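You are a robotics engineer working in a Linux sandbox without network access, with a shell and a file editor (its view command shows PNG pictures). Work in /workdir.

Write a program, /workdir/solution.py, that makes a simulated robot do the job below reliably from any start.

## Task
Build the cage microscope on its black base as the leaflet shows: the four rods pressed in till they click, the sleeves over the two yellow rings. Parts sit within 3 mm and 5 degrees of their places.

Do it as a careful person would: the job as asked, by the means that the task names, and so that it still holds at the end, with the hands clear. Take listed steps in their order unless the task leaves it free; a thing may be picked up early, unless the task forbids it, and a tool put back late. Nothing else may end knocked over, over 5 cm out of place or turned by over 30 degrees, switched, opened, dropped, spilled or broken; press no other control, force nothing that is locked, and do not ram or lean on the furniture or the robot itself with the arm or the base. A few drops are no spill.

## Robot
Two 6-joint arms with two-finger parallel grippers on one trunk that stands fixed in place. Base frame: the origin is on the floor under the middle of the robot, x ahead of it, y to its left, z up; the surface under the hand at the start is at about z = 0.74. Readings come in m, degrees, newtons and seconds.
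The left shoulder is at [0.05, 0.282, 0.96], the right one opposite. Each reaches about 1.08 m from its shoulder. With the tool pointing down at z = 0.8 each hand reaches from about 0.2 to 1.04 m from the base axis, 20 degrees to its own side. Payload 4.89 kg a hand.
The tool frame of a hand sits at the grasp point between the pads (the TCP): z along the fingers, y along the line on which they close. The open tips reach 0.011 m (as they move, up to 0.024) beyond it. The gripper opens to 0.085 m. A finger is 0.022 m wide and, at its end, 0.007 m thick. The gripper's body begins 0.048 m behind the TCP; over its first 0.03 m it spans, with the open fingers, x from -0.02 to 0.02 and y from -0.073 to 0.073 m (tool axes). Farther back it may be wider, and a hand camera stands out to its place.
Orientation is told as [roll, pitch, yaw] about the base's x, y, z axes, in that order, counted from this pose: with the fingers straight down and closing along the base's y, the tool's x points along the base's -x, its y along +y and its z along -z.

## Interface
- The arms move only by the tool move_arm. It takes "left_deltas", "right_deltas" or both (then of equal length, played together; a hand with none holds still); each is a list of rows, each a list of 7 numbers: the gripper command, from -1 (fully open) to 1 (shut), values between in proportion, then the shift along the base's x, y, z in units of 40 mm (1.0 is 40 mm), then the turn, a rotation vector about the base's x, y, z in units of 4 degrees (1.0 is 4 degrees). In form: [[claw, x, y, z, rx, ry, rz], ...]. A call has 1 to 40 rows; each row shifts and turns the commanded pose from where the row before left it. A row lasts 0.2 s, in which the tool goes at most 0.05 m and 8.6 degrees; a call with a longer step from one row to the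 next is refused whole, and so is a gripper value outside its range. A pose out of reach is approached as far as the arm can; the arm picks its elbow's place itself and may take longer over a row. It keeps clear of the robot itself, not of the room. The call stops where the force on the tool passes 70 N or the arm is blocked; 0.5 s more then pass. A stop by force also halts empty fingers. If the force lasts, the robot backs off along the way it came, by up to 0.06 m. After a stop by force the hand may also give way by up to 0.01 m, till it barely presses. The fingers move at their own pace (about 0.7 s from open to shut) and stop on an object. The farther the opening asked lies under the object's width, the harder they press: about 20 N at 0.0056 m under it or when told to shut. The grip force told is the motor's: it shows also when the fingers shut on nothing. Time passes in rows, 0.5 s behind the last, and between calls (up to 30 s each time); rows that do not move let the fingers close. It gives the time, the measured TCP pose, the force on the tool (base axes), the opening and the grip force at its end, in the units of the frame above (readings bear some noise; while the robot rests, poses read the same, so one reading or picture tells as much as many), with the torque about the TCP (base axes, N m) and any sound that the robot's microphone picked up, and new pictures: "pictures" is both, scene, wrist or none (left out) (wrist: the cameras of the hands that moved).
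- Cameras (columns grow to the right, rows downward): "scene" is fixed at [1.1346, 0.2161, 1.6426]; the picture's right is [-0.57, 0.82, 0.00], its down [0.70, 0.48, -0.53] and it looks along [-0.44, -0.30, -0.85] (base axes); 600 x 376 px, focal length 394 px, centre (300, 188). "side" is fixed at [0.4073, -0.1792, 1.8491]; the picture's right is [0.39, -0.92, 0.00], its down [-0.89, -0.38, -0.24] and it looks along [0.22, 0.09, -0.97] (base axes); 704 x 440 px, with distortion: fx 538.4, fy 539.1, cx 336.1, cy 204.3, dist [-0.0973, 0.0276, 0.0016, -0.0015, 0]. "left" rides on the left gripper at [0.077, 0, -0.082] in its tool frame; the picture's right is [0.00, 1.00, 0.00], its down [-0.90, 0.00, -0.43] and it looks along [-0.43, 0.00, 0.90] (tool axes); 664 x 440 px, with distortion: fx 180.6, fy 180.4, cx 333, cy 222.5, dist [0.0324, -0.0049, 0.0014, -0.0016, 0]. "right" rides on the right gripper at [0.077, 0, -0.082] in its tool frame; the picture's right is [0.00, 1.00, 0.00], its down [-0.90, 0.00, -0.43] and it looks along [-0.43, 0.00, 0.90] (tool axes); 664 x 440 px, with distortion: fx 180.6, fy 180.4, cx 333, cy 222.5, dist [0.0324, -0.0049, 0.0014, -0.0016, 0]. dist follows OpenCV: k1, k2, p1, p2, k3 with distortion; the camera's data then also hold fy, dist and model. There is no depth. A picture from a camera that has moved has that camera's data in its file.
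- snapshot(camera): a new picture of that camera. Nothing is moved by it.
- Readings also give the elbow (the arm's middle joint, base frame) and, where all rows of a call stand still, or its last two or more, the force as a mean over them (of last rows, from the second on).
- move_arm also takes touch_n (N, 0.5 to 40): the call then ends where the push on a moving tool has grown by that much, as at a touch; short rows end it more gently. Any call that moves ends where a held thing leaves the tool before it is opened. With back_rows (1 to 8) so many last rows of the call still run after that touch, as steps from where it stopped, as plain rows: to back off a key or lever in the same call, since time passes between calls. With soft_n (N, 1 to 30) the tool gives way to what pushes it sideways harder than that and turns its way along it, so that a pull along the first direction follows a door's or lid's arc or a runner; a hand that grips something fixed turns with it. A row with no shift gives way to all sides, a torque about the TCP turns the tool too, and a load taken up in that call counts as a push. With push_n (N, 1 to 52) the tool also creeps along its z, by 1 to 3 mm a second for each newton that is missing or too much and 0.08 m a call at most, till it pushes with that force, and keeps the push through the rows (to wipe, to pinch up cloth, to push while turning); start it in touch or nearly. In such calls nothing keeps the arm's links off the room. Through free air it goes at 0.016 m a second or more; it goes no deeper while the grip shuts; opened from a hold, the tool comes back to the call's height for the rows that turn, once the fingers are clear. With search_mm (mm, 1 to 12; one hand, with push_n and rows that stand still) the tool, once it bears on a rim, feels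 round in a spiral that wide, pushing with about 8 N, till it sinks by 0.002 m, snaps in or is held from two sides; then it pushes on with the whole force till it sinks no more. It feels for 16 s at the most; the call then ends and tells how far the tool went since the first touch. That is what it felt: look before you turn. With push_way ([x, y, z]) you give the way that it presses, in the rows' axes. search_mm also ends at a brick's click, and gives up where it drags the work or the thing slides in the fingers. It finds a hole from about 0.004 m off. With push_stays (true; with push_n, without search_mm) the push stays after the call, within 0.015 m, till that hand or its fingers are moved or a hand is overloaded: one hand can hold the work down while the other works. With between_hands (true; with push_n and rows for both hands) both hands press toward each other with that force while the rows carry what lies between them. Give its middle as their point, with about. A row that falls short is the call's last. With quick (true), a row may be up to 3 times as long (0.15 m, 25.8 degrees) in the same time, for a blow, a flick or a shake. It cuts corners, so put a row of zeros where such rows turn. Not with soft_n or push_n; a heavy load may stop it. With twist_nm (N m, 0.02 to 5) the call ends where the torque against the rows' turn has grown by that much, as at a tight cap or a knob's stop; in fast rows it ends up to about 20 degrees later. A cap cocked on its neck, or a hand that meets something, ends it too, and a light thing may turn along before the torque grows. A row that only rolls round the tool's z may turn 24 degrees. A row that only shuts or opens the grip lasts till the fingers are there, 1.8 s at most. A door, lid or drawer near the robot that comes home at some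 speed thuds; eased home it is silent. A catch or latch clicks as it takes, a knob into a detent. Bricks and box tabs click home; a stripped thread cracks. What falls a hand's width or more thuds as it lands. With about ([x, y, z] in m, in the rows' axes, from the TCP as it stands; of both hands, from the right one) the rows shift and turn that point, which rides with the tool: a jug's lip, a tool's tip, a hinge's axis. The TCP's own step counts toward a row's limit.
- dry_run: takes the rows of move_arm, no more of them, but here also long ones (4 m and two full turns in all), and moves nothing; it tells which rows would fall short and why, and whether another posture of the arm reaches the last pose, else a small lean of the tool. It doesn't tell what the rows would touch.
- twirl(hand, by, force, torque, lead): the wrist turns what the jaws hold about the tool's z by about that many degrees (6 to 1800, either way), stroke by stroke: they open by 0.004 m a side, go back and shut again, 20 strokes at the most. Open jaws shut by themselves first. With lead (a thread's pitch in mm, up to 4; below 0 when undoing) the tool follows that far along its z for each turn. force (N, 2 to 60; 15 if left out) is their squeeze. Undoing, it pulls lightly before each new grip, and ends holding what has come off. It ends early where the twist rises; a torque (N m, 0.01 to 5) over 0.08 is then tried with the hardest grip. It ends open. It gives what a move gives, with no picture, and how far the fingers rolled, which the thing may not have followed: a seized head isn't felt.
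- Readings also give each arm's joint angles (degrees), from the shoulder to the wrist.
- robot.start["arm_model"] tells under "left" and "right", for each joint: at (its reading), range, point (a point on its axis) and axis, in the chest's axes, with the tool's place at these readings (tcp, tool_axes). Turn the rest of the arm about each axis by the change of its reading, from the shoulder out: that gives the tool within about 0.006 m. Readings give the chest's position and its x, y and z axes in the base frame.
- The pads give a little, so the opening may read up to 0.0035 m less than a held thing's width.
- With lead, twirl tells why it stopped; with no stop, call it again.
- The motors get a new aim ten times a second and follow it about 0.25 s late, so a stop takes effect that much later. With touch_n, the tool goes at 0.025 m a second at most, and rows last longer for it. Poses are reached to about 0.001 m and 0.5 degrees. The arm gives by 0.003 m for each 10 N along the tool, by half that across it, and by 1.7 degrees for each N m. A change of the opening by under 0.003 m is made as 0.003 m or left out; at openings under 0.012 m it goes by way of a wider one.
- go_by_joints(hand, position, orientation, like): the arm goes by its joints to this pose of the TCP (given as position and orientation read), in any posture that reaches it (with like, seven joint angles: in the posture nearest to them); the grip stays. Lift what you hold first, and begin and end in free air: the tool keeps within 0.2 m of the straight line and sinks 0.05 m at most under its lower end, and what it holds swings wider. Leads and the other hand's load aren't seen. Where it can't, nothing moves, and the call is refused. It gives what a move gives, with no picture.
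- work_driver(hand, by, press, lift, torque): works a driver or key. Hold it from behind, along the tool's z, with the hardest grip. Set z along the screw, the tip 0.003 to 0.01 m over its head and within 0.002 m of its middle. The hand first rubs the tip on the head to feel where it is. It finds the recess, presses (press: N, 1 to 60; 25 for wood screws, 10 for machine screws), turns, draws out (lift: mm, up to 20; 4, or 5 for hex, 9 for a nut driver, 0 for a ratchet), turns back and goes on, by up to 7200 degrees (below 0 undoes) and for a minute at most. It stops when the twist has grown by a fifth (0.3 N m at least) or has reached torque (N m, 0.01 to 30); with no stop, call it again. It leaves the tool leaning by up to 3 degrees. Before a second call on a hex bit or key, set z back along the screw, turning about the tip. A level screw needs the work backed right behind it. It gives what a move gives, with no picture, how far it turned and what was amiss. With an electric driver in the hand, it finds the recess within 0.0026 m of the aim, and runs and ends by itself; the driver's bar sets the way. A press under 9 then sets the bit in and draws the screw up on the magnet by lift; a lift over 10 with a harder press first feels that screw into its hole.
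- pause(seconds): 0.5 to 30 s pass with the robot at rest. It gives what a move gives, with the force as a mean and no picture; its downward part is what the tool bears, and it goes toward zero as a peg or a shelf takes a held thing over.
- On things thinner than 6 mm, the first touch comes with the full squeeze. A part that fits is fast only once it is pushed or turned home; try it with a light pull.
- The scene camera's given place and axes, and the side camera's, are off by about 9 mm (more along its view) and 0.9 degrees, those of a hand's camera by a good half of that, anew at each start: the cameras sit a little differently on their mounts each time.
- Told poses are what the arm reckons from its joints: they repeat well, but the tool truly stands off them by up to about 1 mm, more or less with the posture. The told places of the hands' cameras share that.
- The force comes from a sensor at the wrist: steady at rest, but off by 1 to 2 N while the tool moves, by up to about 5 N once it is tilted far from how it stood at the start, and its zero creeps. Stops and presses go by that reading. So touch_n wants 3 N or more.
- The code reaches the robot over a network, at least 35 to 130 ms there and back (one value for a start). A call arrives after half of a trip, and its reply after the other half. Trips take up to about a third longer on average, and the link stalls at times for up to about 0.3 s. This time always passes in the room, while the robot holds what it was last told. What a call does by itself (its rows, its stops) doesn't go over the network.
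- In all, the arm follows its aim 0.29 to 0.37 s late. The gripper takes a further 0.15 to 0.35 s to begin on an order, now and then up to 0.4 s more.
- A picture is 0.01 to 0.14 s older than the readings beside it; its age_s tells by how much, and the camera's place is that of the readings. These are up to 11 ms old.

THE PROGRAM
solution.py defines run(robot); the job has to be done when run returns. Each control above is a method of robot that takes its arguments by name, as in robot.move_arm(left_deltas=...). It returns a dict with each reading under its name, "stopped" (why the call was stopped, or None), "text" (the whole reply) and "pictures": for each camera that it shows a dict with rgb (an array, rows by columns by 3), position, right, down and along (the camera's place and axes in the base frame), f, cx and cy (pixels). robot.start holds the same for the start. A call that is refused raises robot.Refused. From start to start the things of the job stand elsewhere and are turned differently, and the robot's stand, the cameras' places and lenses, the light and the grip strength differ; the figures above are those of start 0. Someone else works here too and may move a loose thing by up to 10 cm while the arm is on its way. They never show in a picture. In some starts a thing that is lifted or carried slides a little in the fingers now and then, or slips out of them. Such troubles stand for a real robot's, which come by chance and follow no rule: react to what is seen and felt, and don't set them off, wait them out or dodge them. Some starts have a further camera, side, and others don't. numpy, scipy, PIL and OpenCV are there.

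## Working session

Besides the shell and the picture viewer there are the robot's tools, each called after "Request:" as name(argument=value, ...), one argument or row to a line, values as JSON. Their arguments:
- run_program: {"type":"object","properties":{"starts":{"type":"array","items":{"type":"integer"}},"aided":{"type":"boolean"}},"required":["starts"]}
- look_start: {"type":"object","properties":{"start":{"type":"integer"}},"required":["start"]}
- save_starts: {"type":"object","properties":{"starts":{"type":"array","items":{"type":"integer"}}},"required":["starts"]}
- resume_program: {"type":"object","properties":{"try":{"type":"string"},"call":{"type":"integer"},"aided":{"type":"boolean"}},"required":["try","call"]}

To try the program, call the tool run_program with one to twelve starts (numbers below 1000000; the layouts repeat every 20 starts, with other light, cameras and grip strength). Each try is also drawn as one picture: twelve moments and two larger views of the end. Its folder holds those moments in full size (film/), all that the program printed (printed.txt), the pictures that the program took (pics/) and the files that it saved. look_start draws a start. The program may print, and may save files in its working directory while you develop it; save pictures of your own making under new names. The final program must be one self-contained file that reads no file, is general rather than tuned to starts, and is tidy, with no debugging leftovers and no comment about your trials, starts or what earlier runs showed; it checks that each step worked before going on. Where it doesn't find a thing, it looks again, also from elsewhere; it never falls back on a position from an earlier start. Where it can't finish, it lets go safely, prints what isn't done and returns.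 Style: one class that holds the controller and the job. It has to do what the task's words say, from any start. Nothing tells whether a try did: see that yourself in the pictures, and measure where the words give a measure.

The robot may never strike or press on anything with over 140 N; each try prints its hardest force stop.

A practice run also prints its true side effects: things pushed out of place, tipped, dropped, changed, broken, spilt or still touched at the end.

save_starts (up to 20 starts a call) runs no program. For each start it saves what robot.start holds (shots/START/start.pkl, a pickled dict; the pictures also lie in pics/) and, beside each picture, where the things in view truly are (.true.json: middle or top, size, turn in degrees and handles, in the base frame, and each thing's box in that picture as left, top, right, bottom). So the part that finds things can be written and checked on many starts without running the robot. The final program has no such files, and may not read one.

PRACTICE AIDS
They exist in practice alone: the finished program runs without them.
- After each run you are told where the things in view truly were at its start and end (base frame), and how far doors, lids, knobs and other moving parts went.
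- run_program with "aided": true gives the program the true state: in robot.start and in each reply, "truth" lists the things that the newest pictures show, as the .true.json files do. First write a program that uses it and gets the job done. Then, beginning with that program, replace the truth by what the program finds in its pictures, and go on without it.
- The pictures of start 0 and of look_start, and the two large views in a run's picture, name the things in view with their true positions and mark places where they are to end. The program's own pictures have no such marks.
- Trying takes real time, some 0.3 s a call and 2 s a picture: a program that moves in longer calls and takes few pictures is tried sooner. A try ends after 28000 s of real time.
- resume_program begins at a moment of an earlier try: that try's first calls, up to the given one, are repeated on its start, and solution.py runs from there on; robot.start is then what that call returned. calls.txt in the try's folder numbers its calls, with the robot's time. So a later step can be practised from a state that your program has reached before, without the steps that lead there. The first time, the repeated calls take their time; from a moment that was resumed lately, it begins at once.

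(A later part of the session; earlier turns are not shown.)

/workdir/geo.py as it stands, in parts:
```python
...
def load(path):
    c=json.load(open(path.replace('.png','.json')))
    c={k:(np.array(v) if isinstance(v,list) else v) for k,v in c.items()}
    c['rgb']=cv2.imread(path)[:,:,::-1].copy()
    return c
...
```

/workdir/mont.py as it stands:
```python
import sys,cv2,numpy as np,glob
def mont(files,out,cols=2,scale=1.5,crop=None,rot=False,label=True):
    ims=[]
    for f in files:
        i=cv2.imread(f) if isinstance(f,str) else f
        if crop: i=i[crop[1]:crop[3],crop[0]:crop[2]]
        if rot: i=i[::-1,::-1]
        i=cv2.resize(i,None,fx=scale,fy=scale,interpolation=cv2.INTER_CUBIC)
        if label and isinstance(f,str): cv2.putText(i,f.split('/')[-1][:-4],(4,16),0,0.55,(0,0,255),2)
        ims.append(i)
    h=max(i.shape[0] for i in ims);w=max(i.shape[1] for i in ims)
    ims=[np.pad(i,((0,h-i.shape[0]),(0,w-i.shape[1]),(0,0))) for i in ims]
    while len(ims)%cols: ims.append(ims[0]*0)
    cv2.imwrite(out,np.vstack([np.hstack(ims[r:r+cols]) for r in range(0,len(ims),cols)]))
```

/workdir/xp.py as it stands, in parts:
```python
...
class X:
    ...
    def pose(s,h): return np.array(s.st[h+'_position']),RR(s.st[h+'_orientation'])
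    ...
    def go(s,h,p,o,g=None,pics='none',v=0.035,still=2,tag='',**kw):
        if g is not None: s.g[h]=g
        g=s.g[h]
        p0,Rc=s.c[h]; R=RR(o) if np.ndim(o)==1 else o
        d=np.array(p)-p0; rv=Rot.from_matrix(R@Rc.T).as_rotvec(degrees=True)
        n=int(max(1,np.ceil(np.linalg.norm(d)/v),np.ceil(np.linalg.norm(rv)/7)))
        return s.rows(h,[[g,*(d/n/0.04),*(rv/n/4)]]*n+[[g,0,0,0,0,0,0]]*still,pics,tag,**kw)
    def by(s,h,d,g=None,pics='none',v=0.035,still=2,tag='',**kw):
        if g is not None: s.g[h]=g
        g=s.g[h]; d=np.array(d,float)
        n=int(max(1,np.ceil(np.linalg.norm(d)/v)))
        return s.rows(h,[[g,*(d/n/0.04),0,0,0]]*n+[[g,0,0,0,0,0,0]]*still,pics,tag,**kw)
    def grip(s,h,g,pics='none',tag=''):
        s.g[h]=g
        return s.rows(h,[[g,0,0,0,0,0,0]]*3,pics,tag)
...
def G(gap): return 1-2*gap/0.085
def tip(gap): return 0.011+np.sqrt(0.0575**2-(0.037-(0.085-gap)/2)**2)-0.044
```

View /workdir/v/b.png

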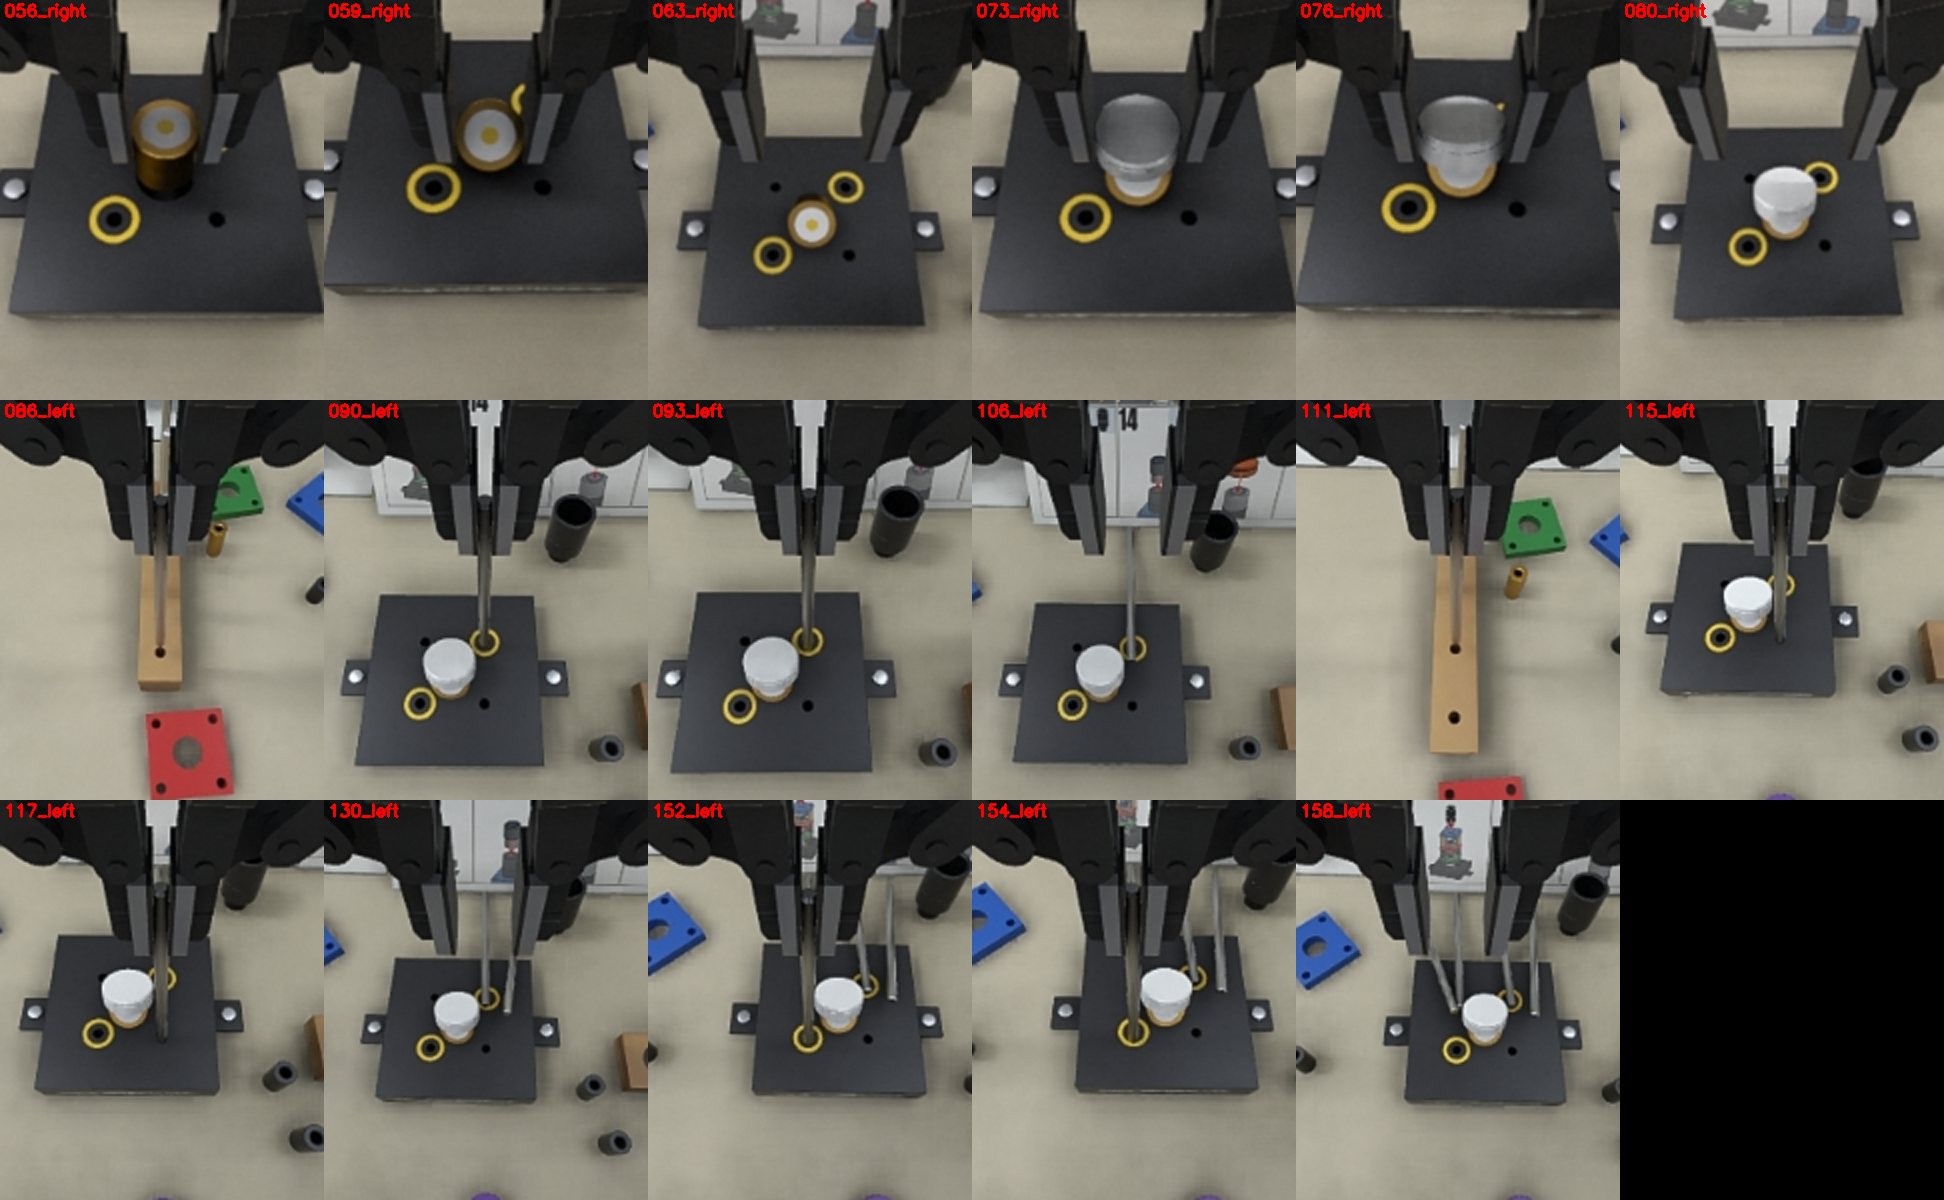

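```bash
cd /workdir; cat >> xp.py <<'EOF'
def quiet(x,f):
    rep=x.rep; x.rep=lambda *a,**k:setattr(x,'n',x.n+1)
    try: return f()
    finally: x.rep=rep
def hop(x,h,xy,zrim,dip=0.001):
    p,R=x.c[h]; g=x.g[h]
    up=zrim+0.0012-p[2]; d=np.array(xy)-p[:2]
    rows=[[g,0,0,up/0.04,0,0,0],[g,0,0,0,0,0,0],[g,d[0]/0.04,d[1]/0.04,0,0,0,0],[g,0,0,0,0,0,0],[g,0,0,-(0.0012+dip)/0.08,0,0,0],[g,0,0,-(0.0012+dip)/0.08,0,0,0],[g,0,0,0,0,0,0],[g,0,0,0,0,0,0]]
    quiet(x,lambda:x.rows(h,rows))
    return x.pose(h)[0],np.array(x.st[h+'_mean force'])
def scan(x,h,c,zrim,n=3,step=0.0004,name='',dip=0.0012):
    L=[]
    for i in range(-n,n+1):
        for j in range(-n,n+1):
            if i*i+j*j>n*n+1: continue
            q,F=hop(x,h,np.array(c)+step*np.array([i,j if i%2 else -j]),zrim,dip)
            L.append([*(x.c[h][0][:2]-c)*1e3,*(q[:2]-c)*1e3,(q[2]-zrim)*1e3,*F,*x.st[h+'_orientation']])
    L=np.array(L); np.save(name+'.npy',L)
    ok=L[:,4]<-0.55
    print('SCAN',name,len(L),ok.sum(),L[ok,2:4].mean(0) if ok.any() else None)
    return (np.array(c)+L[ok,2:4].mean(0)/1e3) if ok.any() else None
def settle(x,h,xy,tol=0.00015):
    for k in range(12):
        e=np.array(xy)-x.pose(h)[0][:2]
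        if np.linalg.norm(e)<tol: break
        quiet(x,lambda:x.by(h,[*e,0],still=1))
    print('settle',k,e*1e3)
EOF
cat > solution.py <<'EOF'
import sys; sys.path.insert(0,'/workdir')
from xp import *
def run(robot):
    x=X(robot)
    B=np.array([0.615,-0.020,0.76])
    x.go('left',[0.50,0.35,1.05],[0,0,0])
    h='right'
    for name,p,d,zt,zrim in (('lamp puck',[0.714,-0.252],0.024,0.7505,0.02),('opal diffuser',[0.443,-0.139],0.031,0.742,0.038)):
        z=zt+tip(d)
        x.go(h,[*p,0.86],[0,0,0],g=G(d+0.012))
        x.go(h,[*p,z+0.03],[0,0,0],pics='wrist')
        p=[t for t in x.st['truth'] if t['name']==name][0]['centre'][:2]; print(p)
        x.go(h,[*p,z+0.03],[0,0,0],pics='wrist')
        x.go(h,[*p,z],[0,0,0])
        x.grip(h,1,tag=name)
        z=x.pose(h)[0][2]
        x.go(h,[*p,0.86],[0,0,0])
        x.go(h,[B[0],B[1],0.86],[0,0,0])
        x.go(h,[B[0],B[1],z+zrim+0.004],[0,0,0],pics='wrist')
        c=scan(x,h,B[:2],z+zrim,name=name[:4])
        x.by(h,[0,0,0.003],pics='wrist')
        if c is not None: settle(x,h,c)
        x.by(h,[0,0,-0.02],v=0.001,touch_n=5,still=0,tag='down')
        x.grip(h,G(d+0.01))
        x.go(h,[B[0],B[1],0.86],[0,0,0],pics='wrist')
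    x.go(h,[0.5,-0.35,1.0],[0,0,0])
    h='left'
    for k,(dx,dy) in enumerate(((0.02,-0.02),)):
        p=[0.6048+(k-1.5)*0.045,0.2805]
        z=0.82+tip(0.006)
        x.go(h,[*p,0.93],[0,0,0],g=G(0.025),pics='wrist')
        x.go(h,[*p,z],[0,0,0])
        x.grip(h,1,tag='rod')
        z=x.pose(h)[0][2]
        x.go(h,[*p,z+0.05],[0,0,0],v=0.015,pics='wrist')
        q=B[:2]+[dx,dy]
        x.go(h,[*q,0.93],[0,0,0])
        x.go(h,[*(q+[0.005,0]),z+0.02],[0,0,0],pics='wrist')
        x.by(h,[0,0,-0.02],v=0.001,touch_n=3,still=0)
        zr=x.pose(h)[0][2]
        c=scan(x,h,q,zr,n=4,name='rod')
        x.by(h,[0,0,0.003],pics='wrist')
        settle(x,h,c)
        x.by(h,[0,0,-0.02],v=0.001,touch_n=5,still=0,tag='down')
        for j in range(14):
            x.by(h,[0,0,-0.002],still=2)
            if x.st[h+'_mean force'][2]>45: break
        x.grip(h,G(0.02))
        x.go(h,[*q,0.93],[0,0,0],pics='wrist')
EOF
cat > last.sh <<'EOF'
f=$(ls -d /workdir/runs/* | tail -1)
sed 's/ T \[[^]]*\]//; s/(left hand): the force on the tool.*//; s/(right hand): the force on the tool.*//' $f/printed.txt
EOF
chmod +x last.sh
```

```text
(no output)
```

Request:
run_program(
  starts=[13],
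  aided=true,
)

```text
start 13: the program ran to its end; ended at 423 s after 214 calls; force stops 0; side effects: none; picture: runs/006_start13/film.png
truly, at the start (base frame, m): lamp puck middle [0.714, -0.252, 0.753], turned 116.0 degrees; opal diffuser middle [0.443, -0.139, 0.745], turned -21.0 degrees; short cage sleeve middle [0.57, -0.114, 0.752], turned 134.0 degrees; short cage sleeve middle [0.534, -0.126, 0.752], turned 160.0 degrees; green cage plate middle [0.702, 0.215, 0.745], turned -170.0 degrees; short cage sleeve middle [0.592, 0.15, 0.752], turned 150.0 degrees; short cage sleeve middle [0.588, 0.113, 0.752], turned -60.0 degrees; red cage plate middle [0.47, 0.261, 0.745], turned 95.0 degrees; long cage sleeve middle [0.639, 0.232, 0.757], turned 72.0 degrees; long cage sleeve middle [0.474, 0.099, 0.757], turned -3.0 degrees; blue cage plate middle [0.688, 0.122, 0.745], turned 42.0 degrees; specimen cell middle [0.49, -0.042, 0.747], turned -21.0 degrees; cage objective middle [0.453, -0.33, 0.756], turned -78.0 degrees; draw tube middle [0.718, -0.101, 0.767], turned -170.0 degrees; cage eyepiece middle [0.475, 0.023, 0.76], turned -170.0 degrees; eyepiece cover middle [0.501, -0.209, 0.746], turned -7.0 degrees
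truly, at the end (base frame, m): lamp puck middle [0.615, -0.02, 0.758], turned 119.0 degrees; opal diffuser middle [0.615, -0.02, 0.768], turned -21.0 degrees; short cage sleeve middle [0.57, -0.114, 0.752], turned 134.0 degrees; short cage sleeve middle [0.534, -0.126, 0.752], turned 160.0 degrees; green cage plate middle [0.702, 0.215, 0.745], turned -170.0 degrees; short cage sleeve middle [0.592, 0.15, 0.752], turned 150.0 degrees; short cage sleeve middle [0.588, 0.113, 0.752], turned -60.0 degrees; red cage plate middle [0.47, 0.261, 0.745], turned 95.0 degrees; long cage sleeve middle [0.639, 0.232, 0.757], turned 72.0 degrees; long cage sleeve middle [0.474, 0.099, 0.757], turned -3.0 degrees; blue cage plate middle [0.688, 0.122, 0.745], turned 42.0 degrees; specimen cell middle [0.49, -0.042, 0.747], turned -21.0 degrees; cage objective middle [0.453, -0.33, 0.756], turned -78.0 degrees; draw tube middle [0.718, -0.101, 0.767], turned -170.0 degrees; cage eyepiece middle [0.475, 0.023, 0.76], turned -170.0 degrees; eyepiece cover middle [0.501, -0.209, 0.746], turned -7.0 degrees
  1.0565]
185  t=386.0 left [0.6369, -0.0393, 0.8599] [0.4, -0.1, -0.2] F [-0.26, 0.5, -1.27] T [-0.07, -0.03, -0.02] gap 0.0059 grip 26.5 
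settle 11 [0.487  0.2565]
198 down t=401.0 left [0.6372, -0.0386, 0.857] [0.4, -0.1, -0.2] F [-0.5, 0.6, 0.0] T [-0.09, -0.08, -0.01] gap 0.0059 grip 26.7 ["stopped in row 7 (left hand): the force on the tool changed by as much as was asked; the commanded pose now lies on the row's line, as far along as the tool got"]
199  t=402.2 left [0.6373, -0.0387, 0.857] [0.4, 0.0, -0.2] F [-0.88, 0.89, 3.84] T [-0.06, 0.01, -0.01] gap 0.0059 grip 26.6 
200  t=403.5 left [0.6373, -0.0387, 0.857] [0.4, -0.1, -0.2] F [-0.75, 1.04, 7.43] T [-0.03, 0.07, -0.01] gap 0.0059 grip 26.5 
201  t=404.8 left [0.6371, -0.0388, 0.857] [0.3, -0.2, -0.2] F [-0.72, 1.19, 11.45] T [0.02, 0.02, -0.01] gap 0.0059 grip 25.8 
202  t=406.1 left [0.638, -0.0392, 0.8563] [0.4, -0.3, -0.2] F [-0.34, 1.55, 14.1] T [0.03, 0.02, -0.02] gap 0.0059 grip 26.9 
203  t=407.3 left [0.638, -0.039, 0.8547] [0.4, -0.3, -0.2] F [-0.11, 1.17, 13.94] T [0.02, 0.04, -0.01] gap 0.0059 grip 26.6 
204  t=408.6 left [0.6376, -0.0389, 0.8519] [0.3, -0.3, -0.2] F [0.15, 0.88, 13.67] T [0.07, 0.06, -0.01] gap 0.0059 grip 25.9 
205  t=409.9 left [0.6377, -0.0389, 0.85] [0.4, -0.3, -0.2] F [0.16, 0.88, 13.93] T [0.06, 0.01, -0.01] gap 0.0059 grip 25.9 
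206  t=411.1 left [0.638, -0.0389, 0.8476] [0.4, -0.3, -0.2] F [0.25, 1.07, 13.91] T [0.03, 0.02, -0.01] gap 0.0059 grip 25.9 
207  t=412.4 left [0.6382, -0.039, 0.8471] [0.4, -0.2, -0.2] F [-0.27, 1.35, 16.73] T [0.03, 0.09, -0.01] gap 0.0059 grip 26.8 
208  t=413.7 left [0.638, -0.0387, 0.8472] [0.3, -0.4, -0.2] F [0.26, 1.28, 19.39] T [0.06, 0.04, -0.02] gap 0.0059 grip 25.8 
209  t=415.0 left [0.6381, -0.0388, 0.8471] [0.4, -0.3, -0.2] F [-0.79, 1.75, 23.38] T [0.11, 0.1, -0.02] gap 0.0059 grip 25.7 
210  t=416.3 left [0.6381, -0.0388, 0.847] [0.4, -0.4, -0.2] F [-0.6, 1.86, 27.11] T [0.14, 0.13, -0.02] gap 0.0059 grip 25.4 
211  t=417.6 left [0.6382, -0.0388, 0.8469] [0.4, -0.3, -0.2] F [-1.07, 2.2, 30.94] T [0.18, 0.17, -0.02] gap 0.0059 grip 26.0 
212  t=418.8 left [0.6384, -0.0389, 0.8468] [0.4, -0.2, -0.2] F [-1.65, 2.7, 34.77] T [0.2, 0.27, -0.03] gap 0.0059 grip 25.8 
213  t=421.0 left [0.6389, -0.0391, 0.8471] [0.3, -0.2, -0.2] F [-0.16, -0.08, 2.36] T [0.0, -0.05, -0.01] gap 0.0199 grip 0.0 
214  t=422.6 left [0.6354, -0.0384, 0.9306] [0.3, 0.1, -0.2] F [-0.87, 0.61, -0.21] T [-0.05, -0.11, -0.03] gap 0.0199 grip 0.1
```

```bash
cd /workdir; ./last.sh | grep -E "SCAN|settle|down|lamp|opal|rod"; python3 -c "import matplotlib" ; cat > plotscan.py <<'EOF'
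import numpy as np,cv2,sys,glob,os
d=sorted(glob.glob('runs/*'))[-1]; ims=[]
for f in sorted(glob.glob(d+'/*.npy')):
    L=np.load(f); im=np.full((500,500,3),255,np.uint8)
    for k in range(0,500,50): im[k]=210; im[:,k]=210
    for r in L:
        P=lambda a:(int(250+a[0]*100),int(250-a[1]*100))
        col=(0,160,0) if r[4]<-0.55 else (0,0,255)
        cv2.line(im,P(r[:2]),P(r[2:4]),(200,200,200)); cv2.circle(im,P(r[2:4]),5,col,-1)
        cv2.putText(im,f'{r[4]:.1f}',(P(r[2:4])[0]+5,P(r[2:4])[1]),0,0.35,(0,0,0))
    cv2.putText(im,os.path.basename(f),(5,20),0,0.6,(0,0,0)); ims.append(im)
cv2.imwrite('v/a.png',np.hstack(ims))
EOF
python3 plotscan.py
```

```text
6 lamp puck t=10.3 right [0.7139, -0.2514, 0.7747] [-0.1, -0.2, 0.0] F [0.02, 0.03, 0.19] gap 0.0241 grip 28.3 
SCAN lamp 37 18 [-0.0722 -0.2   ]
settle 11 [0.1278 0.    ]
59 down t=117.4 right [0.6151, -0.0204, 0.7842] [0.0, 0.0, 0.0] F [0.1, 0.2, 1.1] gap 0.0241 grip 28.2 ["stopped in row 17 
66 opal diffuser t=128.6 right [0.4423, -0.1382, 0.7652] [0.0, 0.0, -0.1] F [-0.01, 0.12, 0.23] gap 0.0304 grip 28.0 
SCAN opal 37 37 [-0.4297  0.4568]
settle 9 [-0.0297  0.0568]
117 down t=234.0 right [0.6148, -0.0198, 0.7881] [0.0, 0.0, -0.1] F [0.0, 0.4, 0.4] gap 0.0304 grip 27.8 ["stopped in row 20 
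123 rod t=246.2 left [0.5379, 0.2809, 0.8441] [0.4, 0.1, -0.2] F [-0.62, 0.23, -0.04] gap 0.0059 grip 25.7 
SCAN rod 57 23 [1.487  1.0565]
settle 11 [0.487  0.2565]
198 down t=401.0 left [0.6372, -0.0386, 0.857] [0.4, -0.1, -0.2] F [-0.5, 0.6, 0.0] gap 0.0059 grip 26.7 ["stopped in row 7 Traceback (most recent call last):
  File "<string>", line 1, in <module>
    import matplotlib
ModuleNotFoundError: No module named 'matplotlib'
```

View /workdir/v/a.png

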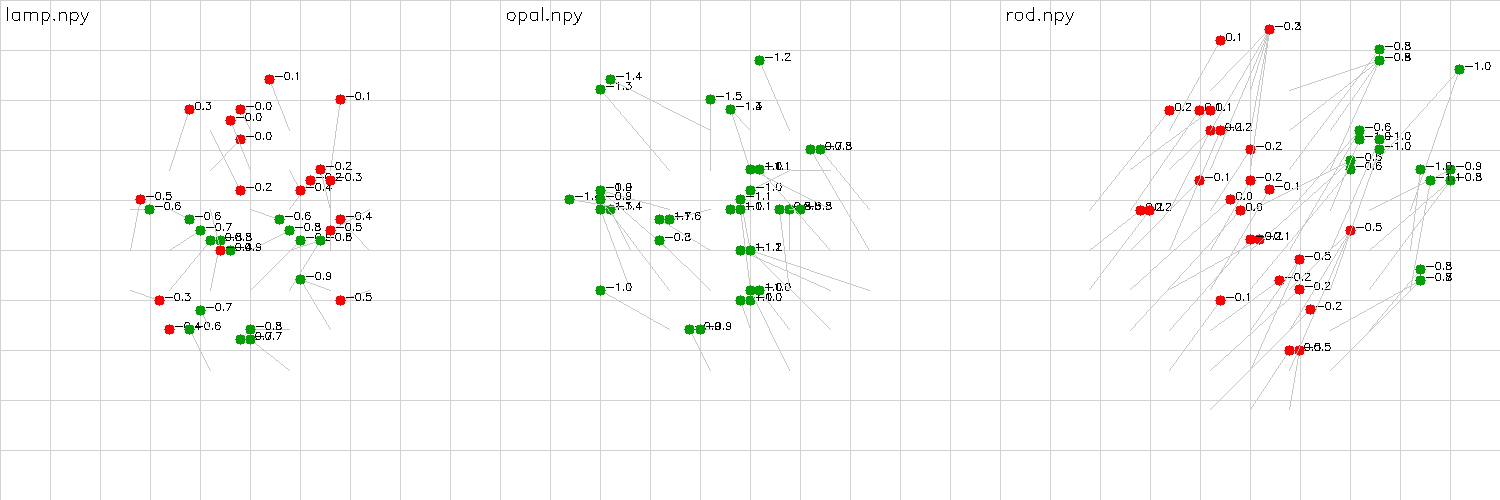

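```bash
cd /workdir; ./last.sh | sed -n '/^123/,/^185/p' | cut -c1-200; python3 -c "
from mont import *
import numpy as np
np.set_printoptions(precision=2,suppress=True,linewidth=200)
print(np.load('runs/006_start13/rod.npy')[::2])
g=sorted(glob.glob('runs/006_start13/pics/*left.png'))
mont(g[-4:],'v/b.png',4,4,(282,130,394,320),rot=True)
"
```

```text
123 rod t=246.2 left [0.5379, 0.2809, 0.8441] [0.4, 0.1, -0.2] F [-0.62, 0.23, -0.04] gap 0.0059 grip 25.7 
124  t=248.1 left [0.5376, 0.281, 0.8936] [0.4, 0.1, -0.2] F [-0.41, 0.19, -1.02] gap 0.0059 grip 26.5 
125  t=251.2 left [0.6358, -0.0394, 0.9299] [0.3, -0.1, -0.2] F [-0.08, -0.2, -0.68] gap 0.0059 grip 26.6 
126  t=252.7 left [0.641, -0.039, 0.8634] [0.4, -0.1, -0.2] F [-0.03, -0.12, -1.09] gap 0.0059 grip 26.2 
127  t=254.9 left [0.6408, -0.0391, 0.858] [0.4, -0.1, -0.2] F [-0.2, 0.2, 0.6] gap 0.0059 grip 26.3 ["stopped in row 8 
SCAN rod 57 23 [1.487  1.0565]
185  t=386.0 left [0.6369, -0.0393, 0.8599] [0.4, -0.1, -0.2] F [-0.26, 0.5, -1.27] gap 0.0059 grip 26.5 
[[-1.6   0.4  -0.8   1.4   0.2  -0.12  0.28  1.6   0.4  -0.1  -0.2 ]
 [-1.6  -0.4  -1.    0.4   0.2  -0.4   0.62  1.99  0.4  -0.1  -0.2 ]
 [-1.2  -0.4  -0.2   0.5   0.   -0.33  0.31  1.62  0.4  -0.1  -0.2 ]
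 [-1.2   0.4  -0.5   1.4   0.1  -0.19  0.28  1.51  0.4  -0.1  -0.2 ]
 [-0.8   1.2  -0.3   2.1   0.1  -0.15  0.44  1.88  0.4  -0.1  -0.2 ]
 [-0.8   0.4  -0.4   1.2  -0.2  -0.52  0.75  2.04  0.4   0.   -0.2 ]
 [-0.8  -0.4   0.1   0.1  -0.1  -0.57  0.94  0.9   0.4  -0.1  -0.2 ]
 [-0.8  -1.2  -0.3  -0.5  -0.1  -0.07  0.3   1.72  0.3  -0.1  -0.2 ]
 [-0.4  -1.2   0.5  -0.4  -0.2  -0.45  0.46  1.12  0.4  -0.1  -0.2 ]
 [-0.4  -0.4   0.2   0.6  -0.1  -0.73  0.14  1.12  0.4  -0.1  -0.2 ]
 [-0.4   0.4   0.    1.   -0.2  -0.25  0.22  1.42  0.3  -0.1  -0.2 ]
 [-0.4   1.2   0.2   2.2  -0.3  -0.21  0.13  1.29  0.3  -0.1  -0.2 ]
 [ 0.    1.6   0.2   2.2  -0.3  -0.16  0.15 -0.48  0.4  -0.1  -0.2 ]
 [ 0.    0.8   0.2   2.2  -0.3  -0.04  0.6  -0.18  0.4  -0.1  -0.2 ]
 [ 0.    0.    1.    0.9  -0.6  -0.45  0.12 -0.2   0.4  -0.1  -0.2 ]
 [ 0.   -0.8   0.5  -0.1  -0.5  -0.04 -0.01  0.41  0.3  -0.1  -0.2 ]
 [ 0.   -1.6   0.4  -1.   -0.5  -0.6   0.51  0.    0.4  -0.1  -0.2 ]
 [ 0.4  -1.2   1.    0.2  -0.5  -0.59  0.   -0.1   0.4  -0.1  -0.2 ]
 [ 0.4  -0.4   1.    0.2  -0.5  -0.8   0.09 -0.29  0.4  -0.1  -0.2 ]
 [ 0.4   0.4   1.1   1.2  -0.6  -0.99  0.2  -0.3   0.4  -0.1  -0.2 ]
 [ 0.4   1.2   1.3   1.9  -0.8  -0.91  0.07 -0.59  0.4  -0.1  -0.2 ]
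 [ 0.8   1.2   1.3   1.9  -0.8  -0.34  0.1  -0.35  0.4  -0.1  -0.2 ]
 [ 0.8   0.4   1.1   1.1  -1.   -0.73 -0.06 -0.06  0.4  -0.1  -0.2 ]
 [ 0.8  -0.4   1.3   1.   -1.   -0.01 -0.05 -0.4   0.3  -0.1  -0.2 ]
 [ 0.8  -1.2   1.7  -0.3  -0.8  -0.63  0.03 -0.35  0.4  -0.1  -0.2 ]
 [ 1.2  -0.4   2.    0.7  -0.8  -0.53  0.03 -0.41  0.4  -0.1  -0.2 ]
 [ 1.2   0.4   2.    0.8  -0.9  -0.38  0.39 -0.13  0.4  -0.1  -0.2 ]
 [ 1.6   0.4   2.1   1.8  -1.   -0.22  0.03 -0.81  0.4  -0.1  -0.2 ]
 [ 1.6  -0.4   1.8   0.7  -1.1  -0.28  0.49 -0.61  0.4  -0.1  -0.2 ]]
```

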